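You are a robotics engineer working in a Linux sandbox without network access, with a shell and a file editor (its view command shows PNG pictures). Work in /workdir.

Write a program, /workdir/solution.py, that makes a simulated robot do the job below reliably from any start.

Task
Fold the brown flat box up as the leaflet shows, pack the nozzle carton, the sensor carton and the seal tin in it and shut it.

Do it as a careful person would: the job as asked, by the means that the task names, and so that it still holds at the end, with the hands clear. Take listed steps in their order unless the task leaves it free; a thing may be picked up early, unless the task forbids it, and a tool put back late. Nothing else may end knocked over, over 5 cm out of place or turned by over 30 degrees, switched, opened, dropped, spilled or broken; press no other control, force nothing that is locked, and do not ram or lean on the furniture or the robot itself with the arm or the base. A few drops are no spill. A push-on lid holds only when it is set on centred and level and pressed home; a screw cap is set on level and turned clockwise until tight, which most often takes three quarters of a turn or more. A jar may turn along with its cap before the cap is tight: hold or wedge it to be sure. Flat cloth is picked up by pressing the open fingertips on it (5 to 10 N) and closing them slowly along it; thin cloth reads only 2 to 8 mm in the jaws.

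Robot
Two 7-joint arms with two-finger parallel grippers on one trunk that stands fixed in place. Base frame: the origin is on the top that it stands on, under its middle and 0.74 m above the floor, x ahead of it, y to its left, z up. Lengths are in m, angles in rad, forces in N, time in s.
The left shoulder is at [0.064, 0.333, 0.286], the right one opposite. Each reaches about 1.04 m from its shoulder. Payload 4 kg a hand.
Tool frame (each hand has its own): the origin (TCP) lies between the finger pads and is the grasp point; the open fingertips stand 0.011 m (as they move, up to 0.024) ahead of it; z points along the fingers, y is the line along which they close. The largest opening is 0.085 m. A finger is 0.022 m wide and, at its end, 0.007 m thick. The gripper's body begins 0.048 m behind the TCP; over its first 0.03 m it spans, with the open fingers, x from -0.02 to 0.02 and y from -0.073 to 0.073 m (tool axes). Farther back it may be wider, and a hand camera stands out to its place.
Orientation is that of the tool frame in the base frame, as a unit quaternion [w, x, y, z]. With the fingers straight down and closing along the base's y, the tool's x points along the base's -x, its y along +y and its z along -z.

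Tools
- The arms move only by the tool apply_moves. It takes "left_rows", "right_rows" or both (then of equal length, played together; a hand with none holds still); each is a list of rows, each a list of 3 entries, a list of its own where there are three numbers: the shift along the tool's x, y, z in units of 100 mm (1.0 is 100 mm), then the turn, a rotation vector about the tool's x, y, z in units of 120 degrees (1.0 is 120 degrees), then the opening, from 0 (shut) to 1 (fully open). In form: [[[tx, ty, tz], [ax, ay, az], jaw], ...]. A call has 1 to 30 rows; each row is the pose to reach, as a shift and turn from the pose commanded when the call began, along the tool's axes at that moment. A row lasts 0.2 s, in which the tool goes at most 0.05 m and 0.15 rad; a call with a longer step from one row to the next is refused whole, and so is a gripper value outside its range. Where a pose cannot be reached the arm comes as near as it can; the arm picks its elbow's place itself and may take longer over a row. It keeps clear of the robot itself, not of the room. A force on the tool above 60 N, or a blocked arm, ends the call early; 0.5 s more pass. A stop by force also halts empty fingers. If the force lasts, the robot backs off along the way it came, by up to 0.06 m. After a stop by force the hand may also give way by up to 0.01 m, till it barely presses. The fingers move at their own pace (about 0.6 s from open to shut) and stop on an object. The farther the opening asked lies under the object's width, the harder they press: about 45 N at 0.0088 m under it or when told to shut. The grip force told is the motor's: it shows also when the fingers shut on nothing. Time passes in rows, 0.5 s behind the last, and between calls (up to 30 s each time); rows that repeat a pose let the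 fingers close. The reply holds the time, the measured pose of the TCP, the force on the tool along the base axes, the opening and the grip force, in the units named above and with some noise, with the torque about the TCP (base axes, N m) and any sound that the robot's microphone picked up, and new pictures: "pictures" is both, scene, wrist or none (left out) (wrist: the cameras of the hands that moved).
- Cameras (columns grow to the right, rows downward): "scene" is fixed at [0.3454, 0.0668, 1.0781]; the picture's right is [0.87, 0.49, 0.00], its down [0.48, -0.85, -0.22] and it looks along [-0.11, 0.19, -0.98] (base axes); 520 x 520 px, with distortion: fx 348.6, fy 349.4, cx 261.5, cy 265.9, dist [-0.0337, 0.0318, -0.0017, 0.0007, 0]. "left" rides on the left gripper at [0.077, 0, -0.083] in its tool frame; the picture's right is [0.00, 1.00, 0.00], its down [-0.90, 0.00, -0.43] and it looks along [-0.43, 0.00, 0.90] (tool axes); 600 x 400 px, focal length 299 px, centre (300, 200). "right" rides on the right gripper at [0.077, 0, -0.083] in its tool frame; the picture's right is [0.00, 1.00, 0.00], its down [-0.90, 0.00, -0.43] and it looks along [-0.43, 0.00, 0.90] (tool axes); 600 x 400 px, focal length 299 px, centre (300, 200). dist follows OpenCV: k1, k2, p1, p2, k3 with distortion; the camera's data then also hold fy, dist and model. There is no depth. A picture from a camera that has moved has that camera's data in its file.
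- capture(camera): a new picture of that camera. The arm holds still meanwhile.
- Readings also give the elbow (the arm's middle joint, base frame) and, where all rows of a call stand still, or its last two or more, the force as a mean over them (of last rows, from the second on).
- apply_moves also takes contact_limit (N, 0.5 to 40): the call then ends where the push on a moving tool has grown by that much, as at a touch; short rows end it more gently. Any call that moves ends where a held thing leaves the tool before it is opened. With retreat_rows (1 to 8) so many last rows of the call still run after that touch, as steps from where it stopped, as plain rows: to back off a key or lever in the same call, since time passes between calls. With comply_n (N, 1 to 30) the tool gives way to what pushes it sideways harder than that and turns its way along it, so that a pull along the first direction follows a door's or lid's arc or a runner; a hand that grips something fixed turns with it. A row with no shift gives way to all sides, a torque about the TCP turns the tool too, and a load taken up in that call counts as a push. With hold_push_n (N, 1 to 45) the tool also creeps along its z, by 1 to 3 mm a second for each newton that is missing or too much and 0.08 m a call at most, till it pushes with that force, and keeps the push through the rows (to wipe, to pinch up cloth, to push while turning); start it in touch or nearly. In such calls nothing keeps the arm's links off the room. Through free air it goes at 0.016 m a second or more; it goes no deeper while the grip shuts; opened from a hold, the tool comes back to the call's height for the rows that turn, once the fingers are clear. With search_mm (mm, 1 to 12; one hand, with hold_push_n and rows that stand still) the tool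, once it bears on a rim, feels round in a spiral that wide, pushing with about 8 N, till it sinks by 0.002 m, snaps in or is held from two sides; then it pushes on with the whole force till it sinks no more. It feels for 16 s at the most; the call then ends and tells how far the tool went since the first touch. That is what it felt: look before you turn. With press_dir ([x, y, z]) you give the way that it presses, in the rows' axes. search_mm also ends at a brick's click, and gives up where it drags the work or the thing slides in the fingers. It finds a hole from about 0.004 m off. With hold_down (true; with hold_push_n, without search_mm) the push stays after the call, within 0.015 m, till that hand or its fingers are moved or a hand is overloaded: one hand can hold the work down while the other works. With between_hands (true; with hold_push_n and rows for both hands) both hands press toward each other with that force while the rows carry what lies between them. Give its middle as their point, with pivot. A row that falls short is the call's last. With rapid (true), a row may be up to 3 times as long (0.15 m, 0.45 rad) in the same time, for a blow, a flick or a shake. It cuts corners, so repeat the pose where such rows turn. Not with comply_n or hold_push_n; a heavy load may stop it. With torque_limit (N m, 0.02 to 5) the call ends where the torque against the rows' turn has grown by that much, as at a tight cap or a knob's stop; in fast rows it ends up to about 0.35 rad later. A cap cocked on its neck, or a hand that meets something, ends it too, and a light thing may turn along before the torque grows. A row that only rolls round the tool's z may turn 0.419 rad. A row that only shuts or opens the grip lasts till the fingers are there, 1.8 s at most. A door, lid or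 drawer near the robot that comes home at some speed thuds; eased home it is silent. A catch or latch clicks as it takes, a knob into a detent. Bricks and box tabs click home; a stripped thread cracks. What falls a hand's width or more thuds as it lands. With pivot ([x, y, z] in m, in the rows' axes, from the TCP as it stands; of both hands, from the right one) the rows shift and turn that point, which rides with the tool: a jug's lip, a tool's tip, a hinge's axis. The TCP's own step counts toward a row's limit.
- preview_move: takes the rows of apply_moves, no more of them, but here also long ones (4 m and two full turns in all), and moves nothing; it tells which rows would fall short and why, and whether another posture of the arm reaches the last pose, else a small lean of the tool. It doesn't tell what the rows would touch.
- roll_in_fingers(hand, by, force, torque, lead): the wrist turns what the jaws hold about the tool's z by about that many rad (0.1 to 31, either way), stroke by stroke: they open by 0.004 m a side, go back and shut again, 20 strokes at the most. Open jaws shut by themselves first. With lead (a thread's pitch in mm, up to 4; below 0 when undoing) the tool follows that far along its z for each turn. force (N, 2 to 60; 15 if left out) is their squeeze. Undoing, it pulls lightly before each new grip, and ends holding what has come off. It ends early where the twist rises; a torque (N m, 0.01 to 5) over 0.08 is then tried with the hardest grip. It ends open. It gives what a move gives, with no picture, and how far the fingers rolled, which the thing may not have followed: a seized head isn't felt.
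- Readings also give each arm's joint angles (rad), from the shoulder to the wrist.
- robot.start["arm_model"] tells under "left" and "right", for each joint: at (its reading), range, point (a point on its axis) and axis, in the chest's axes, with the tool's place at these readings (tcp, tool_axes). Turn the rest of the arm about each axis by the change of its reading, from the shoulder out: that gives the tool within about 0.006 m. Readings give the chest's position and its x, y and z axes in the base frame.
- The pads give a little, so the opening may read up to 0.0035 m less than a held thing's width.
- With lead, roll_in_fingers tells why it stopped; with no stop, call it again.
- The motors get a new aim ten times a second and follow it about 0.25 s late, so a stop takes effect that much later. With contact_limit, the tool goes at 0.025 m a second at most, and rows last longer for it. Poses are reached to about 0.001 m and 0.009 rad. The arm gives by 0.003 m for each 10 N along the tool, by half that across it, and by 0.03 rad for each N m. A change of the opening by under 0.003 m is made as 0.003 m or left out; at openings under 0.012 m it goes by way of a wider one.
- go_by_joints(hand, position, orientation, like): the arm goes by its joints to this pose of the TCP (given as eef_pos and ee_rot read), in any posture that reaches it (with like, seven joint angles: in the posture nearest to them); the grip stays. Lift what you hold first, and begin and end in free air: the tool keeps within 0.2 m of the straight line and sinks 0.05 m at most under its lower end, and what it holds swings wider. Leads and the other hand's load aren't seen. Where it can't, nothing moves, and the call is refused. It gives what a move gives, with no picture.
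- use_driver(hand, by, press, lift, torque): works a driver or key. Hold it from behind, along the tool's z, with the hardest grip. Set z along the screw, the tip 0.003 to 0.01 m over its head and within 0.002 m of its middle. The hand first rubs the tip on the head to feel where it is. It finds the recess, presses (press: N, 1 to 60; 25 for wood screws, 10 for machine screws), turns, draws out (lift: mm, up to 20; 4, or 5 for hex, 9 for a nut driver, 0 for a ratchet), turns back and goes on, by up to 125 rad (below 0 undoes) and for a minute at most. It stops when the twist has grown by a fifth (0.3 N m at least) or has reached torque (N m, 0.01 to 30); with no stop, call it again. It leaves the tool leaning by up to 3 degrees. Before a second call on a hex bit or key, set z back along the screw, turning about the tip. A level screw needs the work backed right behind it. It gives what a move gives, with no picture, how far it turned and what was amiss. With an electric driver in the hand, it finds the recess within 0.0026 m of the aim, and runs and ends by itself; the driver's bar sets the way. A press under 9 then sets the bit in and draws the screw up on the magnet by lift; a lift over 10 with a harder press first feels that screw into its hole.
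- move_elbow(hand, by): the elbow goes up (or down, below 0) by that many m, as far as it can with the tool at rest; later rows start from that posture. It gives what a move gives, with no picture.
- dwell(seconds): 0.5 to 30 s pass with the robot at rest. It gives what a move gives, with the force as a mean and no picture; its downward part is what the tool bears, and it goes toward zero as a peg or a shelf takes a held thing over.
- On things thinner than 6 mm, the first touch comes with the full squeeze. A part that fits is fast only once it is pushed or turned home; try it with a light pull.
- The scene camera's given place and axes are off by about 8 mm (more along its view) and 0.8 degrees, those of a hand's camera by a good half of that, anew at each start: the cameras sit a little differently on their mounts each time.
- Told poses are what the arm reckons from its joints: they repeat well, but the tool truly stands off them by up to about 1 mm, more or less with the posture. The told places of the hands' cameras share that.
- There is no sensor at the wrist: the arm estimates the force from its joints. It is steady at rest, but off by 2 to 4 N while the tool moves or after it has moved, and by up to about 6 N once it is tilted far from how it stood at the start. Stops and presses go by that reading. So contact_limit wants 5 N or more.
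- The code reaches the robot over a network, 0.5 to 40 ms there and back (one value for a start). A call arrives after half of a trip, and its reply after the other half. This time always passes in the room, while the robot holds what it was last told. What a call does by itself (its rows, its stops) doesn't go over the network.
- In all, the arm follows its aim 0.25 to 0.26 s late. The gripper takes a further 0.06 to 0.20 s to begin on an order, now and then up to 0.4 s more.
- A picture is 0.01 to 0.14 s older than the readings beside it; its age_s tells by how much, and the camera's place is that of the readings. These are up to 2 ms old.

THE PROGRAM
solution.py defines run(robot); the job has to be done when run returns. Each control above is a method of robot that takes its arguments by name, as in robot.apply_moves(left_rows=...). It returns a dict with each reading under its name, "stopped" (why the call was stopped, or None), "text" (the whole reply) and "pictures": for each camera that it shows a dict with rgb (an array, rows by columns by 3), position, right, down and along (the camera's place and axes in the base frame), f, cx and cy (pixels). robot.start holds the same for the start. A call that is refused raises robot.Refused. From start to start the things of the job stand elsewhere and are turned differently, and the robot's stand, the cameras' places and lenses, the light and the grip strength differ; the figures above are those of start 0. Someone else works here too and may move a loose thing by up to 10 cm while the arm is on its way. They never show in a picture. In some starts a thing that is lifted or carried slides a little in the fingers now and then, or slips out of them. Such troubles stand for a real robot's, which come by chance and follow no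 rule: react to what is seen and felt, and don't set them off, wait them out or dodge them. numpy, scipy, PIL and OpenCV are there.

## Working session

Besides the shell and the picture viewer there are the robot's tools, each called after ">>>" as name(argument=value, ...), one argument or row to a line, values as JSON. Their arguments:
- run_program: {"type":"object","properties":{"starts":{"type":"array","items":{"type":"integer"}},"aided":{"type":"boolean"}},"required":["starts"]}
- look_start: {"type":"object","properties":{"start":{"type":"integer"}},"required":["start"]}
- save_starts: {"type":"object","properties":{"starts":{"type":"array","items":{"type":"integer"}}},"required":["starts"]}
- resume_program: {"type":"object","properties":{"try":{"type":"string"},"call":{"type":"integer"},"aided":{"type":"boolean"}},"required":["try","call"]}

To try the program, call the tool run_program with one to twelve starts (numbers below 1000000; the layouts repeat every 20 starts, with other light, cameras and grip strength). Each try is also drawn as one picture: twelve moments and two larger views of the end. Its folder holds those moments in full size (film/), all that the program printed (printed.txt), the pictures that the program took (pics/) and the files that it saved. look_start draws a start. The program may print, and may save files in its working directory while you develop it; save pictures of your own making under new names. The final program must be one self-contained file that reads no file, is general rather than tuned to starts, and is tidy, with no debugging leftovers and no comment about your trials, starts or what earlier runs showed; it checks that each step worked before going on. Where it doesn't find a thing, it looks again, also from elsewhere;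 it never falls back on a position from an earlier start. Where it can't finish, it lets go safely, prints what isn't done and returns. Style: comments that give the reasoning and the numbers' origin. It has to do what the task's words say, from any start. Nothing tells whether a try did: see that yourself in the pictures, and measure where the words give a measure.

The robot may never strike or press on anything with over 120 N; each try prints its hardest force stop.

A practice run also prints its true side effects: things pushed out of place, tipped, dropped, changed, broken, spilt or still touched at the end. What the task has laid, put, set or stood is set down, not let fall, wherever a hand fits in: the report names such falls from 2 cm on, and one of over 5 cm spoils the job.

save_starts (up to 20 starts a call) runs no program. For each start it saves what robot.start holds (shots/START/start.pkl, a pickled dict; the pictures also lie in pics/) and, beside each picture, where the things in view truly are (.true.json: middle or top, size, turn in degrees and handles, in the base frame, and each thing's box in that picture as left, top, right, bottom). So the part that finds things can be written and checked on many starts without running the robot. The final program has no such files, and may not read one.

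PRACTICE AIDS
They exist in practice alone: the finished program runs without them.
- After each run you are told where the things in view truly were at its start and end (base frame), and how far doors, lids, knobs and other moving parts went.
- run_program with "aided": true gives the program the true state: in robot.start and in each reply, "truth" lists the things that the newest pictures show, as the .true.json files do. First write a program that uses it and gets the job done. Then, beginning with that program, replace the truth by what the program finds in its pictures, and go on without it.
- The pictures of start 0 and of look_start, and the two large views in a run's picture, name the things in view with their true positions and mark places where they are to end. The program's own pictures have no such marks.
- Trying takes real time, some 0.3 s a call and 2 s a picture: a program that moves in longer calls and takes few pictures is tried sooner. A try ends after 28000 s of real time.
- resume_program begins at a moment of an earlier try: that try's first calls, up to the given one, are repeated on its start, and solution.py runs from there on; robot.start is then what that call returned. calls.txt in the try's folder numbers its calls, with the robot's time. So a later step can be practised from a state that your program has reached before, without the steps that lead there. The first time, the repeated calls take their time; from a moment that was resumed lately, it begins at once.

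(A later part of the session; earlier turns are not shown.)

>>> run_program(
  starts=[40,41,42,43,45,50,52,53,55,56,48,51],
  aided=true,
)

```text
start 40: the program ran to its end; ended at 1249 s after 579 calls; force stops 0; side effects: none; picture: runs/077_start40/film.png
truly, at the start (base frame, m): brown flat box middle [0.106, 0.165, 0.002], turned 18.0 degrees; nozzle carton middle [0.138, -0.198, 0.01], turned -15.0 degrees; brown flat box inside top [0.105, 0.166, 0.003], turned 18.0 degrees; sensor carton middle [0.255, 0.532, 0.01], turned -88.0 degrees; seal tin middle [0.135, -0.084, 0.01], turned -75.0 degrees; brown flat box right front ear middle [0.245, 0.097, 0.002], turned to -0.0 degrees (shut 90.0, open 0.0); brown flat box inner wall middle [0.156, 0.011, 0.002], turned to 0.0 degrees (shut 90.0, open 0.0); brown flat box wall top middle [0.147, 0.037, 0.002], turned to -0.0 degrees (shut 90.0, open 0.0); brown flat box front wall middle [0.139, 0.064, 0.002], turned to -0.0 degrees (shut 90.0, open 0.0); brown flat box right side middle [0.211, 0.199, 0.002], turned to 0.0 degrees (shut 90.0, open 0.0); brown flat box left front ear middle [0.034, 0.028, 0.002], turned to -0.0 degrees (shut 90.0, open 0.0); brown flat box right lid wing middle [0.136, 0.396, 0.002], turned to 0.0 degrees (shut 90.0, open 0.0); brown flat box right back ear middle [0.179, 0.3, 0.002], turned to 0.0 degrees (shut 90.0, open 0.0)
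truly, at the end (base frame, m): brown flat box middle [0.242, -0.048, 0.002], turned 0.0 degrees; nozzle carton middle [0.209, -0.059, 0.013], turned 178.0 degrees; brown flat box inside top [0.242, -0.046, 0.003], turned 0.0 degrees; sensor carton middle [0.23, -0.003, 0.013], turned 180.0 degrees; seal tin middle [0.283, -0.058, 0.013], turned -106.0 degrees; brown flat box back wall middle [0.243, 0.035, 0.026], turned to 87.6 degrees (shut 90.0, open 0.0); brown flat box right back ear middle [0.301, 0.029, 0.026], turned to 91.0 degrees (shut 90.0, open 0.0); brown flat box left back ear middle [0.184, 0.03, 0.026], turned to 91.8 degrees (shut 90.0, open 0.0); brown flat box lid middle [0.242, -0.041, 0.052], turned to 91.6 degrees (shut 90.0, open 0.0); brown flat box right lid wing middle [0.322, -0.045, 0.033], turned to 95.8 degrees (shut 90.0, open 0.0); brown flat box right side middle [0.328, -0.048, 0.026], turned to 90.9 degrees (shut 90.0, open 0.0); brown flat box left lid wing middle [0.161, -0.044, 0.033], turned to 93.9 degrees (shut 90.0, open 0.0); brown flat box left side middle [0.156, -0.047, 0.026], turned to 90.4 degrees (shut 90.0, open 0.0); brown flat box wall top middle [0.242, -0.126, 0.051], turned to 80.9 degrees (shut 90.0, open 0.0); brown flat box lid flap middle [0.242, -0.118, 0.033], turned to 88.0 degrees (shut 90.0, open 0.0); brown flat box inner wall middle [0.242, -0.123, 0.027], turned to 98.2 degrees (shut 90.0, open 0.0)
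truly, parts that move: brown flat box right front ear turns from 90 (shut) to 0 (open) degrees: -0 at the start, -77.4 to 163.1 on the way, 89.6 at the end; brown flat box inner wall turns from 90 (shut) to 0 (open) degrees: 0 at the start, -0.2 to 109.6 on the way, 98.2 at the end; brown flat box wall top turns from 90 (shut) to 0 (open) degrees: -0 at the start, -0 to 89.6 on the way, 80.9 at the end; brown flat box front wall turns from 90 (shut) to 0 (open) degrees: -0 at the start, -0.1 to 90 on the way, 89.5 at the end; brown flat box right side turns from 90 (shut) to 0 (open) degrees: 0 at the start, 0 to 160.5 on the way, 90.9 at the end; brown flat box left front ear turns from 90 (shut) to 0 (open) degrees: -0 at the start, -77.8 to 161.2 on the way, 89.6 at the end; brown flat box right lid wing turns from 90 (shut) to 0 (open) degrees: 0 at the start, 0 to 163.6 on the way, 95.8 at the end; brown flat box right back ear turns from 90 (shut) to 0 (open) degrees: 0 at the start, -77.3 to 157.5 on the way, 91 at the end
survey t=90 [106. 165.  18.] ['nozzle carton', 'sensor carton', 'seal tin']
#98 side+(l3) s+=83 fe+=-42 be+=-42 
#113 slide[230 150 0] s+=90 
#146 side-(r14) s-=83 fe-=-43 be-=-43 
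#171 bear+(l16) CONFIRM[-4 0] s+=86 be+=91 s-=87 
#191 fear-(r14) fe-=94 
#210 fear+(r14) fe+=95 
#269 slide[245 -50 0] 
#294 bear-(l16) be-=97 
#308 slide[245 -25 0] 
#328 front(r9) front=26 
#349 inner(r16) front=90 top=74 inner=105 fe+=90 fe-=90 
#357 seat top=81 inner=98 heard: click, click
#388 flap(l14) flap=63 
#421 wing-(r14) w-=94 moved[8 -2 1]
#437 slide[245 -50 0] 
#469 wing+(l14) w+=96 
#490 NOZZ(l15) 
#506 SENS(l6) 
#535 SEAL(l11) 
#554 back(l11) back=24 flap=53 
#579 lid(l6) back=88 lid=92 flap=88 be-=92 
DONE t=1249

start 41: the program ran to its end; ended at 1369 s after 660 calls; force stops 0; side effects: none; picture: runs/077_start41/film.png
truly, at the start (base frame, m): brown flat box middle [0.157, -0.115, 0.002], turned 172.0 degrees; nozzle carton middle [0.138, 0.181, 0.01], turned -83.0 degrees; brown flat box inside top [0.157, -0.117, 0.003], turned 172.0 degrees; sensor carton middle [0.113, -0.604, 0.01], turned -140.0 degrees; seal tin middle [0.224, 0.233, 0.01], turned 17.0 degrees; leaflet middle [0.478, -0.135, 0.133], turned -93.0 degrees; brown flat box left front ear middle [0.282, -0.024, 0.002], turned to -0.0 degrees (shut 90.0, open 0.0); brown flat box left side middle [0.267, -0.13, 0.002], turned to 0.0 degrees (shut 90.0, open 0.0); brown flat box front wall middle [0.172, -0.01, 0.002], turned to -0.0 degrees (shut 90.0, open 0.0); brown flat box wall top middle [0.175, 0.018, 0.002], turned to -0.0 degrees (shut 90.0, open 0.0); brown flat box left back ear middle [0.253, -0.235, 0.002], turned to 0.0 degrees (shut 90.0, open 0.0); brown flat box inner wall middle [0.179, 0.045, 0.002], turned to 0.0 degrees (shut 90.0, open 0.0); brown flat box back wall middle [0.143, -0.22, 0.002], turned to -0.0 degrees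 (shut 90.0, open 0.0); brown flat box left lid wing middle [0.229, -0.337, 0.002], turned to 0.0 degrees (shut 90.0, open 0.0); brown flat box right front ear middle [0.062, 0.006, 0.002], turned to -0.0 degrees (shut 90.0, open 0.0); brown flat box right side middle [0.047, -0.1, 0.002], turned to 0.0 degrees (shut 90.0, open 0.0)
truly, at the end (base frame, m): brown flat box inside top [0.275, -0.079, 0.003], turned -180.0 degrees; brown flat box lid middle [0.275, -0.084, 0.051], turned to 91.8 degrees (shut 90.0, open 0.0); brown flat box right lid wing middle [0.195, -0.081, 0.032], turned to 95.2 degrees (shut 90.0, open 0.0); brown flat box right side middle [0.189, -0.078, 0.026], turned to 90.1 degrees (shut 90.0, open 0.0); brown flat box wall top middle [0.275, 0.001, 0.051], turned to 81.3 degrees (shut 90.0, open 0.0); brown flat box back wall middle [0.276, -0.16, 0.026], turned to 87.7 degrees (shut 90.0, open 0.0); brown flat box lid flap middle [0.275, -0.007, 0.032], turned to 87.8 degrees (shut 90.0, open 0.0); brown flat box inner wall middle [0.275, -0.003, 0.027], turned to 97.8 degrees (shut 90.0, open 0.0); brown flat box front wall middle [0.275, 0.004, 0.026], turned to 89.5 degrees (shut 90.0, open 0.0); brown flat box left lid wing middle [0.356, -0.081, 0.032], turned to 93.2 degrees (shut 90.0, open 0.0); brown flat box left side middle [0.362, -0.077, 0.026], turned to 90.5 degrees (shut 90.0, open 0.0); leaflet middle [0.478, -0.135, 0.133], turned -93.0 degrees
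truly, parts that move: brown flat box left front ear turns from 90 (shut) to 0 (open) degrees: -0 at the start, -78.8 to 161.6 on the way, 89.6 at the end; brown flat box left side turns from 90 (shut) to 0 (open) degrees: 0 at the start, 0 to 161.1 on the way, 90.5 at the end; brown flat box front wall turns from 90 (shut) to 0 (open) degrees: -0 at the start, -0.1 to 90.5 on the way, 89.5 at the end; brown flat box wall top turns from 90 (shut) to 0 (open) degrees: -0 at the start, -0.1 to 91.2 on the way, 81.3 at the end; brown flat box left back ear turns from 90 (shut) to 0 (open) degrees: 0 at the start, -78.8 to 164.4 on the way, 92.6 at the end; brown flat box inner wall turns from 90 (shut) to 0 (open) degrees: 0 at the start, 0 to 109.4 on the way, 97.8 at the end; brown flat box back wall turns from 90 (shut) to 0 (open) degrees: -0 at the start, -0.2 to 90.6 on the way, 87.7 at the end; brown flat box left lid wing turns from 90 (shut) to 0 (open) degrees: 0 at the start, 0 to 159.8 on the way, 93.2 at the end
survey t=75 [ 157. -114.  172.] ['nozzle carton', 'sensor carton', 'seal tin']
#95 side-(r8) s-=83 fe-=-43 be-=-44 
#112 slide[230 -150 173] s-=90 
#143 side+(l14) s+=83 fe+=-43 be+=-43 
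#166 fear+(l8) s+=90 fe+=96 
#197 slide[245 50 173] 
#226 fear-(l18) fe-=94 
#249 bear+(r18) be+=94 
#272 bear-(r13) be-=97 
#294 front(l6) front=12 
#310 slide[245 0 173] 
#331 front(l3) front=26 
#362 inner(l18) front=90 top=74 inner=105 fe+=90 fe-=90 
#382 seat top=81 inner=98 heard: click, click
#417 wing+(l14) w+=95 moved[6 0 -1]
#443 flap(r13) flap=62 moved[-4 7 1]
#458 slide[275 125 152] 
#489 wing-(r16) w-=93 
Looking again: the nozzle carton is not in the fingers.
#507 NOZZ(r9) 
 #515 found nozz at[145 86 11] tilt0 true tilt0 err[ 1 -1 1]
#539 NOZZ(r11) 
#567 SENS(r6) 
#590 SEAL(l15) 
#613 back(r7) back=22 flap=53 
#632 slide[275 -75 180] 
#660 lid(r16) back=88 lid=92 flap=88 
DONE t=1369

start 42: the program ran to its end; ended at 1103 s after 538 calls; force stops 0; side effects: none; picture: runs/077_start42/film.png
truly, at the start (base frame, m): brown flat box middle [0.218, -0.082, 0.002], turned -4.0 degrees; nozzle carton middle [0.22, -0.401, 0.01], turned 21.0 degrees; brown flat box inside top [0.218, -0.08, 0.003], turned -4.0 degrees; sensor carton middle [0.19, 0.428, 0.01], turned -68.0 degrees; seal tin middle [0.001, -0.168, 0.01], turned 114.0 degrees; brown flat box right back ear middle [0.337, 0.015, 0.002], turned to 0.0 degrees (shut 90.0, open 0.0); brown flat box right lid wing middle [0.335, 0.12, 0.002], turned to 0.0 degrees (shut 90.0, open 0.0); brown flat box right side middle [0.329, -0.091, 0.002], turned to 0.0 degrees (shut 90.0, open 0.0); brown flat box right front ear middle [0.321, -0.198, 0.002], turned to -0.0 degrees (shut 90.0, open 0.0); brown flat box inner wall middle [0.206, -0.243, 0.002], turned to 0.0 degrees (shut 90.0, open 0.0); brown flat box back wall middle [0.227, 0.024, 0.002], turned to -0.0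 degrees (shut 90.0, open 0.0); brown flat box wall top middle [0.208, -0.216, 0.002], turned to -0.0 degrees (shut 90.0, open 0.0); brown flat box lid middle [0.234, 0.125, 0.002], turned to 0.0 degrees (shut 90.0, open 0.0)
truly, at the end (base frame, m): brown flat box middle [0.243, -0.149, 0.002], turned -14.0 degrees; nozzle carton middle [0.211, -0.151, 0.013], turned -15.0 degrees; brown flat box inside top [0.244, -0.147, 0.003], turned -14.0 degrees; sensor carton middle [0.239, -0.101, 0.013], turned 166.0 degrees; seal tin middle [0.281, -0.17, 0.013], turned -80.0 degrees; brown flat box back wall middle [0.264, -0.069, 0.026], turned to 87.7 degrees (shut 90.0, open 0.0); brown flat box right back ear middle [0.319, -0.089, 0.026], turned to 92.6 degrees (shut 90.0, open 0.0); brown flat box left back ear middle [0.206, -0.06, 0.025], turned to 93.0 degrees (shut 90.0, open 0.0); brown flat box lid middle [0.245, -0.142, 0.05], turned to 92.5 degrees (shut 90.0, open 0.0); brown flat box right lid wing middle [0.321, -0.165, 0.032], turned to 96.9 degrees (shut 90.0, open 0.0); brown flat box left lid wing middle [0.166, -0.125, 0.031], turned to 95.0 degrees (shut 90.0, open 0.0); brown flat box right side middle [0.327, -0.17, 0.026], turned to 90.9 degrees (shut 90.0, open 0.0); brown flat box left side middle [0.16, -0.128, 0.026], turned to 91.4 degrees (shut 90.0, open 0.0); brown flat box wall top middle [0.224, -0.225, 0.051], turned to 80.7 degrees (shut 90.0, open 0.0); brown flat box lid flap middle [0.226, -0.217, 0.03], turned to 87.3 degrees (shut 90.0, open 0.0); brown flat box inner wall middle [0.225, -0.221, 0.027], turned to 98.3 degrees (shut 90.0, open 0.0)
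truly, parts that move: brown flat box right back ear turns from 90 (shut) to 0 (open) degrees: 0 at the start, -78.9 to 160.4 on the way, 92.6 at the end; brown flat box right lid wing turns from 90 (shut) to 0 (open) degrees: 0 at the start, 0 to 165.3 on the way, 96.9 at the end; brown flat box right side turns from 90 (shut) to 0 (open) degrees: 0 at the start, 0 to 161.1 on the way, 90.9 at the end; brown flat box right front ear turns from 90 (shut) to 0 (open) degrees: -0 at the start, -78.8 to 164.7 on the way, 89.6 at the end; brown flat box inner wall turns from 90 (shut) to 0 (open) degrees: 0 at the start, 0 to 108.6 on the way, 98.3 at the end; brown flat box back wall turns from 90 (shut) to 0 (open) degrees: -0 at the start, -1.1 to 90.6 on the way, 87.7 at the end; brown flat box wall top turns from 90 (shut) to 0 (open) degrees: -0 at the start, -0.2 to 93.9 on the way, 80.7 at the end; brown flat box lid turns from 90 (shut) to 0 (open) degrees: 0 at the start, -0.3 to 92.5 on the way, 92.5 at the end
survey t=80 [217. -82. 356.] ['nozzle carton', 'sensor carton', 'seal tin']
#72 slide[275 0 356] moved[10 -5 0]
#108 side+(r16) s+=87 fe+=-44 be+=-44 
#126 slide[275 0 374] 
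#157 side-(r13) s-=83 fe-=-43 be-=-44 
#184 fear+(r18) shift[0 6 1] CONFIRM[-3 5] fe+=96 
#209 bear+(l18) s+=87 be+=93 
#232 fear-(r11) s-=88 fe-=96 
#255 bear-(l9) be-=96 
#280 front(r6) front=26 
#301 inner(r20) front=90 top=75 inner=104 s+=92 fe+=90 fe-=90 
#310 seat top=81 inner=98 heard: click, click
#342 wing-(r14) w-=95 moved[7 -1 1]
#369 flap(l13) flap=63 
#385 slide[245 -150 346] 
#418 wing+(r17) w+=97 
#439 NOZZ(r2) 
#468 SENS(l-1) 
#493 SEAL(l15) 
#512 back(l14) back=24 flap=53 
#538 lid(l8) back=88 lid=92 flap=87 
DONE t=1103

start 43: the program ran to its end; ended at 1260 s after 644 calls; force stops 0; side effects: none; picture: runs/077_start43/film.png
truly, at the start (base frame, m): brown flat box middle [0.183, -0.046, 0.002], turned 158.0 degrees; nozzle carton middle [0.003, 0.117, 0.01], turned -75.0 degrees; brown flat box inside top [0.182, -0.048, 0.003], turned 158.0 degrees; sensor carton middle [0.129, -0.553, 0.01], turned -160.0 degrees; seal tin middle [0.143, 0.219, 0.01], turned 8.0 degrees; brown flat box left front ear middle [0.326, 0.011, 0.002], turned to -0.0 degrees (shut 90.0, open 0.0); leaflet middle [0.498, -0.177, 0.133], turned -91.0 degrees; brown flat box left side middle [0.285, -0.088, 0.002], turned to 0.0 degrees (shut 90.0, open 0.0); brown flat box wall top middle [0.234, 0.078, 0.002], turned to -0.0 degrees (shut 90.0, open 0.0); brown flat box front wall middle [0.223, 0.052, 0.002], turned to -0.0 degrees (shut 90.0, open 0.0); brown flat box inner wall middle [0.244, 0.103, 0.002], turned to 0.0 degrees (shut 90.0, open 0.0); brown flat box left back ear middle [0.245, -0.186, 0.002], turned to 0.0 degrees (shut 90.0, open 0.0); brown flat box right front ear middle [0.121, 0.096, 0.002], turned to -0.0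 degrees (shut 90.0, open 0.0); brown flat box back wall middle [0.142, -0.144, 0.002], turned to -0.0 degrees (shut 90.0, open 0.0); brown flat box left lid wing middle [0.196, -0.279, 0.002], turned to 0.0 degrees (shut 90.0, open 0.0)
truly, at the end (base frame, m): leaflet middle [0.498, -0.177, 0.133], turned -91.0 degrees; brown flat box lid middle [0.304, -0.058, 0.05], turned to 92.2 degrees (shut 90.0, open 0.0); brown flat box left lid wing middle [0.384, -0.054, 0.032], turned to 95.4 degrees (shut 90.0, open 0.0); brown flat box left side middle [0.39, -0.051, 0.026], turned to 91.4 degrees (shut 90.0, open 0.0); brown flat box back wall middle [0.304, -0.134, 0.026], turned to 87.9 degrees (shut 90.0, open 0.0); brown flat box wall top middle [0.303, 0.027, 0.051], turned to 81.1 degrees (shut 90.0, open 0.0); brown flat box lid flap middle [0.303, 0.019, 0.03], turned to 87.5 degrees (shut 90.0, open 0.0); brown flat box inner wall middle [0.303, 0.024, 0.027], turned to 98.0 degrees (shut 90.0, open 0.0); brown flat box right lid wing middle [0.223, -0.055, 0.032], turned to 94.1 degrees (shut 90.0, open 0.0); brown flat box front wall middle [0.303, 0.031, 0.026], turned to 89.5 degrees (shut 90.0, open 0.0); brown flat box right side middle [0.217, -0.052, 0.026], turned to 90.2 degrees (shut 90.0, open 0.0)
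truly, parts that move: brown flat box left front ear turns from 90 (shut) to 0 (open) degrees: -0 at the start, -78.9 to 164.3 on the way, 89.6 at the end; brown flat box left side turns from 90 (shut) to 0 (open) degrees: 0 at the start, 0 to 161.1 on the way, 91.4 at the end; brown flat box wall top turns from 90 (shut) to 0 (open) degrees: -0 at the start, -0 to 91.5 on the way, 81.1 at the end; brown flat box front wall turns from 90 (shut) to 0 (open) degrees: -0 at the start, -0.1 to 90.5 on the way, 89.5 at the end; brown flat box inner wall turns from 90 (shut) to 0 (open) degrees: 0 at the start, -0.1 to 109.2 on the way, 98 at the end; brown flat box left back ear turns from 90 (shut) to 0 (open) degrees: 0 at the start, -78.8 to 163.5 on the way, 94.7 at the end; brown flat box right front ear turns from 90 (shut) to 0 (open) degrees: -0 at the start, -78.7 to 162.4 on the way, 89.6 at the end; brown flat box back wall turns from 90 (shut) to 0 (open) degrees: -0 at the start, -0.2 to 90.7 on the way, 87.9 at the end
survey t=80 [182. -46. 158.] ['nozzle carton', 'sensor carton', 'seal tin']
#97 side-(r15) s-=85 fe-=-44 be-=-44 
#116 slide[275 25 166] s-=90 
#144 side+(l14) s+=83 fe+=-43 be+=-44 
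#172 bear+(r18) s+=90 be+=95 
#197 fear-(l18) fe-=96 
#225 bear-(r11) be-=96 
#257 fear+(l7) fe+=95 
#280 front(l6) front=24 
#304 inner(l20) front=90 top=73 inner=106 fe+=90 fe-=90 
#315 seat top=81 inner=98 heard: click, click
#348 wing+(l14) w+=94 
#378 flap(r13) flap=68 
#393 slide[290 75 152] 
#423 wing-(r17) w-=96 
#445 NOZZ(r12) 
Looking again: stopped in row 4 (right hand): the held thing left the tool.
#464 SENS(r2) 
 #478 found sens at[-215 478 12] tilt0 true tilt0 err[-2 -1 1]
Looking again: stopped in row 7 (right hand): the held thing left the tool.
#494 SENS(r4) 
 #511 found sens at[-208 428 12] tilt0 true tilt0 err[-2 0 1]
Looking again: stopped in row 5 (right hand): the held thing left the tool.
#526 SENS(r4) 
 #544 found sens at[-206 428 12] tilt0 true tilt0 err[-2 -1 1]
#571 SENS(r4) 
#588 SEAL(r15) 
#606 back(r6) back=23 flap=55 
#620 slide[305 -50 180] 
#644 lid(r18) back=88 lid=92 flap=88 
DONE t=1260

start 45: the program ran to its end; ended at 1458 s after 698 calls; force stops 2, the hardest at 60 N; side effects: none; picture: runs/077_start45/film.png
truly, at the start (base frame, m): brown flat box middle [0.085, 0.169, 0.002], turned -171.0 degrees; nozzle carton middle [0.32, 0.326, 0.01], turned 71.0 degrees; brown flat box inside top [0.086, 0.167, 0.003], turned -171.0 degrees; sensor carton middle [0.181, -0.236, 0.01], turned 9.0 degrees; seal tin middle [0.167, 0.499, 0.01], turned -145.0 degrees; leaflet middle [0.432, 0.002, 0.133], turned -108.0 degrees; brown flat box left back ear middle [0.211, 0.081, 0.002], turned to 0.0 degrees (shut 90.0, open 0.0); brown flat box left lid wing middle [0.217, -0.024, 0.002], turned to 0.0 degrees (shut 90.0, open 0.0); brown flat box left side middle [0.195, 0.186, 0.002], turned to 0.0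 degrees (shut 90.0, open 0.0); brown flat box left front ear middle [0.179, 0.292, 0.002], turned to -0.0 degrees (shut 90.0, open 0.0); brown flat box back wall middle [0.101, 0.064, 0.002], turned to -0.0 degrees (shut 90.0, open 0.0); brown flat box lid middle [0.117, -0.036, 0.002], turned to 0.0 degrees (shut 90.0, open 0.0)
truly, at the end (base frame, m): brown flat box middle [0.17, -0.051, 0.002], turned -173.0 degrees; brown flat box inside top [0.17, -0.053, 0.003], turned -173.0 degrees; brown flat box right lid wing middle [0.091, -0.064, 0.032], turned to 95.3 degrees (shut 90.0, open 0.0); brown flat box lid middle [0.171, -0.058, 0.051], turned to 91.9 degrees (shut 90.0, open 0.0); brown flat box right side middle [0.085, -0.061, 0.026], turned to 91.4 degrees (shut 90.0, open 0.0); brown flat box back wall middle [0.18, -0.133, 0.026], turned to 87.6 degrees (shut 90.0, open 0.0); brown flat box wall top middle [0.161, 0.027, 0.051], turned to 81.1 degrees (shut 90.0, open 0.0); brown flat box lid flap middle [0.162, 0.019, 0.032], turned to 87.7 degrees (shut 90.0, open 0.0); brown flat box inner wall middle [0.161, 0.023, 0.027], turned to 97.9 degrees (shut 90.0, open 0.0); brown flat box front wall middle [0.161, 0.03, 0.026], turned to 89.5 degrees (shut 90.0, open 0.0); brown flat box left lid wing middle [0.25, -0.045, 0.032], turned to 95.9 degrees (shut 90.0, open 0.0); brown flat box left side middle [0.256, -0.041, 0.026], turned to 90.1 degrees (shut 90.0, open 0.0)
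truly, parts that move: brown flat box left back ear turns from 90 (shut) to 0 (open) degrees: 0 at the start, -77.7 to 159.9 on the way, 91.8 at the end; brown flat box left lid wing turns from 90 (shut) to 0 (open) degrees: 0 at the start, 0 to 163.6 on the way, 95.9 at the end; brown flat box left side turns from 90 (shut) to 0 (open) degrees: 0 at the start, 0 to 160.6 on the way, 90.1 at the end; brown flat box left front ear turns from 90 (shut) to 0 (open) degrees: -0 at the start, -77.8 to 163.7 on the way, 89.6 at the end; brown flat box back wall turns from 90 (shut) to 0 (open) degrees: -0 at the start, -0.2 to 90.6 on the way, 87.6 at the end; brown flat box lid turns from 90 (shut) to 0 (open) degrees: 0 at the start, -0.6 to 91.9 on the way, 91.9 at the end; brown flat box lid flap turns from 90 (shut) to 0 (open) degrees: 0 at the start, 0 to 119.1 on the way, 87.7 at the end; brown flat box wall top turns from 90 (shut) to 0 (open) degrees: -0 at the start, -0.2 to 91.7 on the way, 81.1 at the end
survey t=84 [ 84. 170. 189.] ['nozzle carton', 'sensor carton', 'seal tin']
#96 side-(l0) s-=83 fe-=-43 be-=-43 
#127 slide[215 150 166] s-=90 
   !! #140 stopped in row 2 (left hand): the force on the tool passed its limit at 60 N (the readings are from after the stop); the commanded
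Looking again: stopped in row 2 (left hand): the force on the tool passed its limit at 60 N (the readings are from after the stop).
#153 side+(r12) 
   !! #167 stopped in row 2 (left hand): the force on the tool passed its limit at 60 N (the readings are from after the stop); the commanded
Looking again: stopped in row 2 (left hand): the force on the tool passed its limit at 60 N (the readings are from after the stop).
#180 side+(r11) moved[12 -4 0]
#213 side+(r11) s+=83 fe+=-42 be+=-42 moved[7 -2 0]
#240 bear+(r16) be+=93 
#256 slide[230 225 145] 
#282 bear-(r18) be-=93 
#305 fear+(l7) s+=91 fe+=95 
#334 fear-(l7) fe-=96 
#369 slide[170 -100 180] 
#392 front(l9) front=24 
#432 inner(l6) front=90 top=74 inner=105 fe+=90 fe-=90 
#447 seat top=81 inner=98 heard: click, click
#473 flap(r9) 
#492 slide[80 175 215] flap=66 
#525 wing-(l13) w-=96 
#544 slide[230 300 180] 
#574 wing+(r14) w+=95 
#592 NOZZ(l12) 
#611 SENS(l1) 
#631 SEAL(l-2) 
#649 back(r18) back=22 flap=54 
#671 slide[170 -50 187] 
#698 lid(r6) back=88 lid=92 flap=88 
DONE t=1458

start 50: the program ran to its end; ended at 1282 s after 596 calls; force stops 0; side effects: none; picture: runs/077_start50/film.png
truly, at the start (base frame, m): brown flat box middle [0.235, -0.313, 0.002], turned -15.0 degrees; nozzle carton middle [0.298, -0.59, 0.01], turned -105.0 degrees; brown flat box inside top [0.235, -0.311, 0.003], turned -15.0 degrees; sensor carton middle [0.218, 0.075, 0.01], turned -68.0 degrees; seal tin middle [0.142, -0.544, 0.01], turned 161.0 degrees; brown flat box right lid wing middle [0.388, -0.136, 0.002], turned to 0.0 degrees (shut 90.0, open 0.0); brown flat box right back ear middle [0.37, -0.24, 0.002], turned to 0.0 degrees (shut 90.0, open 0.0); brown flat box lid flap middle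 [0.315, -0.02, 0.002], turned to 0.0 degrees (shut 90.0, open 0.0); brown flat box lid middle [0.29, -0.113, 0.002], turned to 0.0 degrees (shut 90.0, open 0.0); brown flat box inner wall middle [0.192, -0.468, 0.002], turned to 0.0 degrees (shut 90.0, open 0.0); brown flat box back wall middle [0.263, -0.21, 0.002], turned to -0.0 degrees (shut 90.0, open 0.0); brown flat box wall top middle [0.199, -0.442, 0.002], turned to -0.0 degrees (shut 90.0, open 0.0); brown flat box right side middle [0.342, -0.342, 0.002], turned to 0.0 degrees (shut 90.0, open 0.0); brown flat box front wall middle [0.207, -0.415, 0.002], turned to -0.0 degrees (shut 90.0, open 0.0); brown flat box right front ear middle [0.313, -0.446, 0.002], turned to -0.0 degrees (shut 90.0, open 0.0); brown flat box left lid wing middle [0.193, -0.083, 0.002], turned to 0.0 degrees (shut 90.0, open 0.0)
truly, at the end (base frame, m): brown flat box middle [0.233, -0.155, 0.002], turned -13.0 degrees; nozzle carton middle [0.199, -0.158, 0.013], turned 166.0 degrees; brown flat box inside top [0.233, -0.153, 0.003], turned -13.0 degrees; sensor carton middle [0.23, -0.107, 0.013], turned 167.0 degrees; seal tin middle [0.272, -0.176, 0.013], turned -153.0 degrees; brown flat box back wall middle [0.251, -0.075, 0.026], turned to 87.6 degrees (shut 90.0, open 0.0); brown flat box right back ear middle [0.307, -0.093, 0.026], turned to 92.6 degrees (shut 90.0, open 0.0); brown flat box left back ear middle [0.193, -0.067, 0.025], turned to 92.7 degrees (shut 90.0, open 0.0); brown flat box lid middle [0.234, -0.148, 0.052], turned to 91.4 degrees (shut 90.0, open 0.0); brown flat box right lid wing middle [0.311, -0.17, 0.033], turned to 96.9 degrees (shut 90.0, open 0.0); brown flat box left lid wing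 middle [0.155, -0.133, 0.033], turned to 94.2 degrees (shut 90.0, open 0.0); brown flat box right side middle [0.317, -0.175, 0.026], turned to 91.0 degrees (shut 90.0, open 0.0); brown flat box left side middle [0.149, -0.135, 0.026], turned to 91.4 degrees (shut 90.0, open 0.0); brown flat box wall top middle [0.215, -0.231, 0.051], turned to 80.8 degrees (shut 90.0, open 0.0); brown flat box lid flap middle [0.217, -0.224, 0.033], turned to 88.1 degrees (shut 90.0, open 0.0); brown flat box inner wall middle [0.216, -0.228, 0.027], turned to 98.3 degrees (shut 90.0, open 0.0)
truly, parts that move: brown flat box right lid wing turns from 90 (shut) to 0 (open) degrees: 0 at the start, 0 to 165.4 on the way, 96.9 at the end; brown flat box right back ear turns from 90 (shut) to 0 (open) degrees: 0 at the start, -73.7 to 161.2 on the way, 92.6 at the end; brown flat box lid flap turns from 90 (shut) to 0 (open) degrees: 0 at the start, 0 to 116.5 on the way, 88.1 at the end; brown flat box lid turns from 90 (shut) to 0 (open) degrees: 0 at the start, -0.3 to 91.4 on the way, 91.4 at the end; brown flat box inner wall turns from 90 (shut) to 0 (open) degrees: 0 at the start, 0 to 109 on the way, 98.3 at the end; brown flat box back wall turns from 90 (shut) to 0 (open) degrees: -0 at the start, -0.2 to 90.6 on the way, 87.6 at the end; brown flat box wall top turns from 90 (shut) to 0 (open) degrees: -0 at the start, -0.1 to 91 on the way, 80.8 at the end; brown flat box right side turns from 90 (shut) to 0 (open) degrees: 0 at the start, 0 to 160.7 on the way, 91 at the end
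survey t=73 [ 235. -313.  345.] ['nozzle carton', 'sensor carton', 'seal tin']
#82 slide[260 0 345] moved[-4 10 -4]
#114 side+(r12) s+=86 fe+=-43 be+=-41 
#130 slide[290 0 367] s+=90 
#158 side-(r12) s-=83 fe-=-42 be-=-43 
#181 fear+(r18) fe+=95 
#207 bear+(l18) be+=94 
#230 fear-(r13) s-=88 fe-=97 
#255 bear-(l11) s-=91 be-=94 
#277 front(r6) 
#299 slide[290 -150 416] 
#333 front(r9) front=23 
#366 inner(r20) front=90 top=75 inner=104 fe+=90 fe-=90 
#378 seat top=81 inner=98 heard: click, click
#396 slide[230 -150 346] 
#429 wing+(r17) w+=97 
#457 flap(l17) 
#489 wing-(r14) flap=64 w-=94 
#515 NOZZ(r12) 
#538 SENS(r6) 
#556 SEAL(r10) 
#573 back(l14) back=23 flap=53 
#596 lid(l5) back=88 lid=91 flap=88 
DONE t=1282

start 52: the program ran to its end; ended at 1376 s after 667 calls; force stops 0; side effects: none; picture: runs/077_start52/film.png
truly, at the start (base frame, m): brown flat box middle [0.072, -0.149, 0.002], turned 174.0 degrees; nozzle carton middle [0.005, 0.18, 0.01], turned -168.0 degrees; brown flat box inside top [0.072, -0.151, 0.003], turned 174.0 degrees; sensor carton middle [0.234, -0.487, 0.01], turned -53.0 degrees; seal tin middle [0.108, 0.132, 0.01], turned 10.0 degrees; leaflet middle [0.406, -0.242, 0.133], turned -92.0 degrees; brown flat box left front ear middle [0.193, -0.053, 0.002], turned to -0.0 degrees (shut 90.0, open 0.0); brown flat box left side middle [0.182, -0.16, 0.002], turned to 0.0 degrees (shut 90.0, open 0.0); brown flat box inner wall middle [0.087, 0.012, 0.002], turned to 0.0 degrees (shut 90.0, open 0.0); brown flat box wall top middle [0.085, -0.016, 0.002], turned to -0.0 degrees (shut 90.0, open 0.0); brown flat box front wall middle [0.082, -0.043, 0.002], turned to -0.0 degrees (shut 90.0, open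 0.0); brown flat box left back ear middle [0.172, -0.265, 0.002], turned to 0.0 degrees (shut 90.0, open 0.0)
truly, at the end (base frame, m): brown flat box middle [0.215, -0.05, 0.002], turned -180.0 degrees; leaflet middle [0.406, -0.242, 0.133], turned -92.0 degrees; brown flat box back wall middle [0.215, -0.133, 0.026], turned to 87.6 degrees (shut 90.0, open 0.0); brown flat box lid middle [0.215, -0.057, 0.052], turned to 90.9 degrees (shut 90.0, open 0.0); brown flat box left lid wing middle [0.295, -0.054, 0.034], turned to 96.1 degrees (shut 90.0, open 0.0); brown flat box left side middle [0.301, -0.05, 0.026], turned to 90.2 degrees (shut 90.0, open 0.0); brown flat box right lid wing middle [0.135, -0.054, 0.034], turned to 95.3 degrees (shut 90.0, open 0.0); brown flat box right side middle [0.129, -0.051, 0.026], turned to 90.1 degrees (shut 90.0, open 0.0); brown flat box wall top middle [0.215, 0.028, 0.051], turned to 81.3 degrees (shut 90.0, open 0.0); brown flat box lid flap middle [0.215, 0.02, 0.034], turned to 88.6 degrees (shut 90.0, open 0.0); brown flat box inner wall middle [0.215, 0.024, 0.027], turned to 97.7 degrees (shut 90.0, open 0.0); brown flat box front wall middle [0.215, 0.031, 0.026], turned to 89.5 degrees (shut 90.0, open 0.0)
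truly, parts that move: brown flat box left front ear turns from 90 (shut) to 0 (open) degrees: -0 at the start, -77.3 to 161.6 on the way, 89.6 at the end; brown flat box left side turns from 90 (shut) to 0 (open) degrees: 0 at the start, 0 to 160.7 on the way, 90.2 at the end; brown flat box inner wall turns from 90 (shut) to 0 (open) degrees: 0 at the start, 0 to 108.9 on the way, 97.7 at the end; brown flat box wall top turns from 90 (shut) to 0 (open) degrees: -0 at the start, -0.3 to 86.1 on the way, 81.3 at the end; brown flat box front wall turns from 90 (shut) to 0 (open) degrees: -0 at the start, -0 to 90 on the way, 89.5 at the end; brown flat box left back ear turns from 90 (shut) to 0 (open) degrees: 0 at the start, -77.2 to 162.7 on the way, 92.8 at the end; brown flat box left lid wing turns from 90 (shut) to 0 (open) degrees: 0 at the start, 0 to 164.1 on the way, 96.1 at the end; brown flat box lid flap turns from 90 (shut) to 0 (open) degrees: 0 at the start, 0 to 115.1 on the way, 88.6 at the end
survey t=77 [  71. -147.  174.] ['nozzle carton', 'sensor carton', 'seal tin']
#96 side-(r-2) s-=84 fe-=-43 be-=-43 
Looking again: the seal tin is not in the fingers.
#110 SEAL(r20) 
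 #123 found seal at[ 43 -261 12] tilt0 true tilt0 err[0 0 1]
#152 slide[290 125 124] s-=90 
#193 side+(l11) s+=81 fe+=-26 be+=-30 
#232 fear-(l18) fe-=94 
#258 bear-(r18) be-=95 
#279 bear+(r18) s+=87 be+=97 
#304 fear+(l18) fe+=95 
#337 front(l7) front=23 
#367 inner(l20) front=90 top=74 inner=104 fe+=90 fe-=90 
#381 seat top=81 inner=98 heard: click, click
#399 slide[230 300 194] 
#430 wing-(l17) w-=96 
#460 wing+(r15) w+=95 
#490 flap(r14) flap=66 
#518 NOZZ(r-1) 
#542 SENS(r4) 
   !! #557 right hand : row 13 (row 13: the arm would meet the other arm; short by 0.005 m and 
Looking again: the right hand did not reach its pose.
#571 SEAL(r3) 
 #582 found seal at[410 849 11] tilt0 true tilt0 err[-2 1 1]
#610 SEAL(r1) 
#629 back(r15) back=24 flap=54 
#644 slide[215 -50 180] 
#667 lid(r11) back=88 lid=91 flap=89 be+=93 
DONE t=1376

start 53: the program ran to its end; ended at 1071 s after 517 calls; force stops 0; side effects: none; picture: runs/077_start53/film.png
truly, at the start (base frame, m): brown flat box middle [0.228, 0.067, 0.002], turned 17.0 degrees; nozzle carton middle [0.077, -0.12, 0.01], turned -156.0 degrees; brown flat box inside top [0.227, 0.069, 0.003], turned 17.0 degrees; sensor carton middle [0.315, 0.485, 0.01], turned 135.0 degrees; seal tin middle [0.265, -0.265, 0.01], turned 15.0 degrees; brown flat box right front ear middle [0.365, -0.004, 0.002], turned to -0.0 degrees (shut 90.0, open 0.0); brown flat box wall top middle [0.266, -0.061, 0.002], turned to -0.0 degrees (shut 90.0, open 0.0); brown flat box inner wall middle [0.274, -0.088, 0.002], turned to 0.0 degrees (shut 90.0, open 0.0); brown flat box front wall middle [0.258, -0.035, 0.002], turned to -0.0 degrees (shut 90.0, open 0.0); brown flat box right side middle [0.334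, 0.099, 0.002], turned to 0.0 degrees (shut 90.0, open 0.0); brown flat box left front ear middle [0.152, -0.068, 0.002], turned to -0.0 degrees (shut 90.0, open 0.0); brown flat box right back ear middle [0.303, 0.2, 0.002], turned to 0.0 degrees (shut 90.0, open 0.0); brown flat box left side middle [0.121, 0.035, 0.002], turned to 0.0 degrees (shut 90.0, open 0.0); brown flat box right lid wing middle [0.263, 0.298, 0.002], turned to 0.0 degrees (shut 90.0, open 0.0); brown flat box back wall middle [0.197, 0.169, 0.002], turned to -0.0 degrees (shut 90.0, open 0.0)
truly, at the end (base frame, m): brown flat box middle [0.293, 0.025, 0.002], turned 6.0 degrees; nozzle carton middle [0.263, 0.011, 0.013], turned 6.0 degrees; brown flat box inside top [0.293, 0.026, 0.003], turned 6.0 degrees; sensor carton middle [0.275, 0.07, 0.013], turned 7.0 degrees; seal tin middle [0.337, 0.019, 0.013], turned 81.0 degrees; brown flat box lid middle [0.293, 0.032, 0.051], turned to 92.0 degrees (shut 90.0, open 0.0); brown flat box right back ear middle [0.343, 0.107, 0.026], turned to 93.2 degrees (shut 90.0, open 0.0); brown flat box right lid wing middle [0.373, 0.037, 0.032], turned to 93.4 degrees (shut 90.0, open 0.0); brown flat box back wall middle [0.285, 0.107, 0.026], turned to 87.7 degrees (shut 90.0, open 0.0); brown flat box right side middle [0.379, 0.034, 0.026], turned to 91.0 degrees (shut 90.0, open 0.0); brown flat box left back ear middle [0.227, 0.095, 0.025], turned to 93.5 degrees (shut 90.0, open 0.0); brown flat box wall top middle [0.302, -0.053, 0.051], turned to 80.8 degrees (shut 90.0, open 0.0); brown flat box lid flap middle [0.301, -0.045, 0.031], turned to 87.7 degrees (shut 90.0, open 0.0); brown flat box left lid wing middle [0.213, 0.02, 0.032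], turned to 93.5 degrees (shut 90.0, open 0.0); brown flat box inner wall middle [0.301, -0.05, 0.027], turned to 98.3 degrees (shut 90.0, open 0.0); brown flat box front wall middle [0.302, -0.057, 0.026], turned to 89.5 degrees (shut 90.0, open 0.0)
truly, parts that move: brown flat box right front ear turns from 90 (shut) to 0 (open) degrees: -0 at the start, -78.9 to 160.8 on the way, 89.6 at the end; brown flat box wall top turns from 90 (shut) to 0 (open) degrees: -0 at the start, -0 to 91.6 on the way, 80.8 at the end; brown flat box inner wall turns from 90 (shut) to 0 (open) degrees: 0 at the start, 0 to 109.5 on the way, 98.3 at the end; brown flat box front wall turns from 90 (shut) to 0 (open) degrees: -0 at the start, -1 to 90.5 on the way, 89.5 at the end; brown flat box right side turns from 90 (shut) to 0 (open) degrees: 0 at the start, 0 to 161 on the way, 91 at the end; brown flat box left front ear turns from 90 (shut) to 0 (open) degrees: -0 at the start, -77.9 to 163.9 on the way, 89.6 at the end; brown flat box right back ear turns from 90 (shut) to 0 (open) degrees: 0 at the start, -78.9 to 160.4 on the way, 93.2 at the end; brown flat box left side turns from 90 (shut) to 0 (open) degrees: 0 at the start, 0 to 160.7 on the way, 91.4 at the end
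survey t=78 [228.  67.  17.] ['nozzle carton', 'sensor carton', 'seal tin']
#95 side+(l17) s+=86 fe+=-44 be+=-44 
#111 slide[290 0 7] s+=90 
#139 side-(r16) s-=83 fe-=-42 be-=-43 
#162 fear+(r18) fe+=94 
#188 bear+(l18) be+=94 
#211 fear-(r13) s-=90 fe-=96 
#238 bear-(l13) be-=96 
#257 slide[290 25 7] 
#277 front(r9) front=25 
#298 inner(r20) front=90 top=74 inner=105 fe+=90 fe-=90 
#307 seat top=81 inner=98 heard: click, click
#332 flap(l16) flap=64 
#366 wing-(r12) w-=94 
#399 wing+(l10) w+=93 
#434 NOZZ(l15) 
#453 SENS(l6) 
#474 SEAL(l15) 
#493 back(l16) back=23 flap=53 
#517 lid(l13) back=88 lid=92 flap=88 
DONE t=1071

start 55: the program ran to its end; ended at 1202 s after 561 calls; force stops 0; side effects: none; picture: runs/077_start55/film.png
truly, at the start (base frame, m): brown flat box middle [0.229, 0.128, 0.002], turned 8.0 degrees; nozzle carton middle [0.269, -0.164, 0.01], turned 43.0 degrees; brown flat box inside top [0.229, 0.13, 0.003], turned 8.0 degrees; sensor carton middle [0.024, 0.596, 0.01], turned 103.0 degrees; seal tin middle [0.124, -0.073, 0.01], turned 8.0 degrees; brown flat box right front ear middle [0.354, 0.038, 0.002], turned to -0.0 degrees (shut 90.0, open 0.0); brown flat box right side middle [0.339, 0.144, 0.002], turned to 0.0 degrees (shut 90.0, open 0.0); brown flat box front wall middle [0.244, 0.023, 0.002], turned to -0.0 degrees (shut 90.0, open 0.0); brown flat box wall top middle [0.248, -0.005, 0.002], turned to -0.0 degrees (shut 90.0, open 0.0); brown flat box inner wall middle [0.252, -0.032, 0.002], turned to 0.0 degrees (shut 90.0, open 0.0); brown flat box right back ear middle [0.324, 0.249, 0.002], turned to 0.0 degrees (shut 90.0, open 0.0); brown flat box right lid wing middle [0.299, 0.351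, 0.002], turned to 0.0 degrees (shut 90.0, open 0.0); brown flat box lid flap middle [0.186, 0.429, 0.002], turned to 0.0 degrees (shut 90.0, open 0.0); brown flat box back wall middle [0.214, 0.233, 0.002], turned to -0.0 degrees (shut 90.0, open 0.0); brown flat box left front ear middle [0.134, 0.006, 0.002], turned to -0.0 degrees (shut 90.0, open 0.0); brown flat box lid middle [0.199, 0.333, 0.002], turned to 0.0 degrees (shut 90.0, open 0.0)
truly, at the end (base frame, m): brown flat box middle [0.288, -0.049, 0.002], turned 7.0 degrees; nozzle carton middle [0.26, -0.064, 0.013], turned 5.0 degrees; brown flat box inside top [0.287, -0.048, 0.003], turned 7.0 degrees; sensor carton middle [0.267, -0.006, 0.013], turned 7.0 degrees; seal tin middle [0.328, -0.054, 0.013], turned 135.0 degrees; brown flat box lid middle [0.287, -0.042, 0.052], turned to 91.4 degrees (shut 90.0, open 0.0); brown flat box right back ear middle [0.336, 0.035, 0.025], turned to 90.2 degrees (shut 90.0, open 0.0); brown flat box right lid wing middle [0.367, -0.036, 0.033], turned to 94.2 degrees (shut 90.0, open 0.0); brown flat box back wall middle [0.277, 0.033, 0.026], turned to 87.5 degrees (shut 90.0, open 0.0); brown flat box right side middle [0.373, -0.039, 0.026], turned to 91.3 degrees (shut 90.0, open 0.0); brown flat box left back ear middle [0.22, 0.021, 0.026], turned to 91.4 degrees (shut 90.0, open 0.0); brown flat box wall top middle [0.297, -0.127, 0.051], turned to 80.9 degrees (shut 90.0, open 0.0); brown flat box lid flap middle [0.296, -0.119, 0.033], turned to 88.2 degrees (shut 90.0, open 0.0); brown flat box left lid wing middle [0.208, -0.055, 0.033], turned to 95.9 degrees (shut 90.0, open 0.0); brown flat box inner wall middle [0.297, -0.123, 0.027], turned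 to 98.1 degrees (shut 90.0, open 0.0); brown flat box left side middle [0.202, -0.06, 0.026], turned to 89.9 degrees (shut 90.0, open 0.0)
truly, parts that move: brown flat box right front ear turns from 90 (shut) to 0 (open) degrees: -0 at the start, -78.8 to 159.6 on the way, 89.6 at the end; brown flat box right side turns from 90 (shut) to 0 (open) degrees: 0 at the start, 0 to 161 on the way, 91.3 at the end; brown flat box front wall turns from 90 (shut) to 0 (open) degrees: -0 at the start, -0 to 90.3 on the way, 89.5 at the end; brown flat box wall top turns from 90 (shut) to 0 (open) degrees: -0 at the start, -0.1 to 91.5 on the way, 80.9 at the end; brown flat box inner wall turns from 90 (shut) to 0 (open) degrees: 0 at the start, 0 to 109.6 on the way, 98.1 at the end; brown flat box right back ear turns from 90 (shut) to 0 (open) degrees: 0 at the start, -78.7 to 156.3 on the way, 90.2 at the end; brown flat box right lid wing turns from 90 (shut) to 0 (open) degrees: 0 at the start, 0 to 161.5 on the way, 94.2 at the end; brown flat box lid flap turns from 90 (shut) to 0 (open) degrees: 0 at the start, 0 to 116.6 on the way, 88.2 at the end
survey t=76 [228. 128.   8.] ['nozzle carton', 'sensor carton', 'seal tin']
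#92 side+(l16) s+=84 fe+=-44 be+=-44 
#130 side-(r9) s-=84 fe-=-43 be-=-43 
#154 bear+(l16) be+=90 
#183 fear+(r13) s+=89 fe+=93 
#206 fear-(r11) fe-=92 
Looking again: stopped in row 5 (left hand): the held thing left the tool.
#221 NOZZ(l20) 
 #229 found nozz at[ -6 -286 12] tilt0 true tilt0 err[-4 -1 1]
#258 slide[290 -25 7] 
#283 bear-(l18) be-=96 
#304 front(r6) front=24 
#326 inner(r19) front=90 top=74 inner=105 
#337 seat top=81 inner=98 heard: click, click
#363 flap(l15) flap=66 
#399 wing-(r15) w-=96 PLACE[-3 -2 0]
#417 slide[290 -50 7] 
#447 wing+(l16) w+=94 
#465 NOZZ(l15) 
#489 SENS(l6) 
#518 SEAL(r15) 
#537 back(l14) back=23 flap=54 
#561 lid(l6) back=88 lid=91 flap=88 be-=91 
DONE t=1202

start 56: the program ran to its end; ended at 1280 s after 640 calls; force stops 0; side effects: none; picture: runs/077_start56/film.png
truly, at the start (base frame, m): brown flat box middle [0.161, -0.041, 0.002], turned -179.0 degrees; nozzle carton middle [0.252, 0.228, 0.01], turned -94.0 degrees; brown flat box inside top [0.161, -0.043, 0.003], turned -179.0 degrees; sensor carton middle [0.209, -0.514, 0.01], turned 145.0 degrees; seal tin middle [0.158, 0.241, 0.01], turned 38.0 degrees; leaflet middle [0.393, -0.276, 0.133], turned -95.0 degrees; brown flat box left front ear middle [0.27, 0.068, 0.002], turned to -0.0 degrees (shut 90.0, open 0.0); brown flat box left lid wing middle [0.266, -0.25, 0.002], turned to 0.0 degrees (shut 90.0, open 0.0); brown flat box left side middle [0.272, -0.039, 0.002], turned to 0.0 degrees (shut 90.0, open 0.0); brown flat box left back ear middle [0.274, -0.145, 0.002], turned to 0.0 degrees (shut 90.0, open 0.0); brown flat box inner wall middle [0.158, 0.121, 0.002], turned to 0.0 degrees (shut 90.0, open 0.0); brown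 flat box wall top middle [0.159, 0.093, 0.002], turned to -0.0 degrees (shut 90.0, open 0.0); brown flat box front wall middle [0.159, 0.065, 0.002], turned to -0.0 degrees (shut 90.0, open 0.0); brown flat box lid flap middle [0.167, -0.345, 0.002], turned to 0.0 degrees (shut 90.0, open 0.0); brown flat box lid middle [0.165, -0.248, 0.002], turned to 0.0 degrees (shut 90.0, open 0.0); brown flat box back wall middle [0.163, -0.147, 0.002], turned to -0.0 degrees (shut 90.0, open 0.0)
truly, at the end (base frame, m): leaflet middle [0.393, -0.276, 0.133], turned -95.0 degrees; brown flat box lid middle [0.199, -0.084, 0.052], turned to 90.9 degrees (shut 90.0, open 0.0); brown flat box left lid wing middle [0.28, -0.08, 0.034], turned to 91.9 degrees (shut 90.0, open 0.0); brown flat box back wall middle [0.199, -0.159, 0.026], turned to 87.7 degrees (shut 90.0, open 0.0); brown flat box left side middle [0.285, -0.077, 0.026], turned to 90.0 degrees (shut 90.0, open 0.0); brown flat box wall top middle [0.199, 0.002, 0.051], turned to 80.8 degrees (shut 90.0, open 0.0); brown flat box lid flap middle [0.199, -0.006, 0.034], turned to 88.6 degrees (shut 90.0, open 0.0); brown flat box right lid wing middle [0.118, -0.08, 0.034], turned to 92.8 degrees (shut 90.0, open 0.0); brown flat box inner wall middle [0.199, -0.002, 0.027], turned to 98.3 degrees (shut 90.0, open 0.0); brown flat box right side middle [0.112, -0.076, 0.026], turned to 90.2 degrees (shut 90.0, open 0.0); brown flat box front wall middle [0.199, 0.005, 0.026], turned to 89.5 degrees (shut 90.0, open 0.0)
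truly, parts that move: brown flat box left front ear turns from 90 (shut) to 0 (open) degrees: -0 at the start, -78.3 to 160.2 on the way, 89.6 at the end; brown flat box left lid wing turns from 90 (shut) to 0 (open) degrees: 0 at the start, 0 to 157.4 on the way, 91.9 at the end; brown flat box left side turns from 90 (shut) to 0 (open) degrees: 0 at the start, 0 to 160.8 on the way, 90 at the end; brown flat box left back ear turns from 90 (shut) to 0 (open) degrees: 0 at the start, -78.2 to 163.8 on the way, 92.6 at the end; brown flat box inner wall turns from 90 (shut) to 0 (open) degrees: 0 at the start, 0 to 109.5 on the way, 98.3 at the end; brown flat box wall top turns from 90 (shut) to 0 (open) degrees: -0 at the start, -0.1 to 80.8 on the way, 80.8 at the end; brown flat box front wall turns from 90 (shut) to 0 (open) degrees: -0 at the start, -0.1 to 90.5 on the way, 89.5 at the end; brown flat box lid flap turns from 90 (shut) to 0 (open) degrees: 0 at the start, 0 to 113.8 on the way, 88.6 at the end
survey t=74 [161. -40. 181.] ['nozzle carton', 'sensor carton', 'seal tin']
#97 side-(l5) s-=87 fe-=-43 be-=-43 
#131 slide[305 125 124] 
#172 side+(l11) s+=82 fe+=-26 be+=-30 
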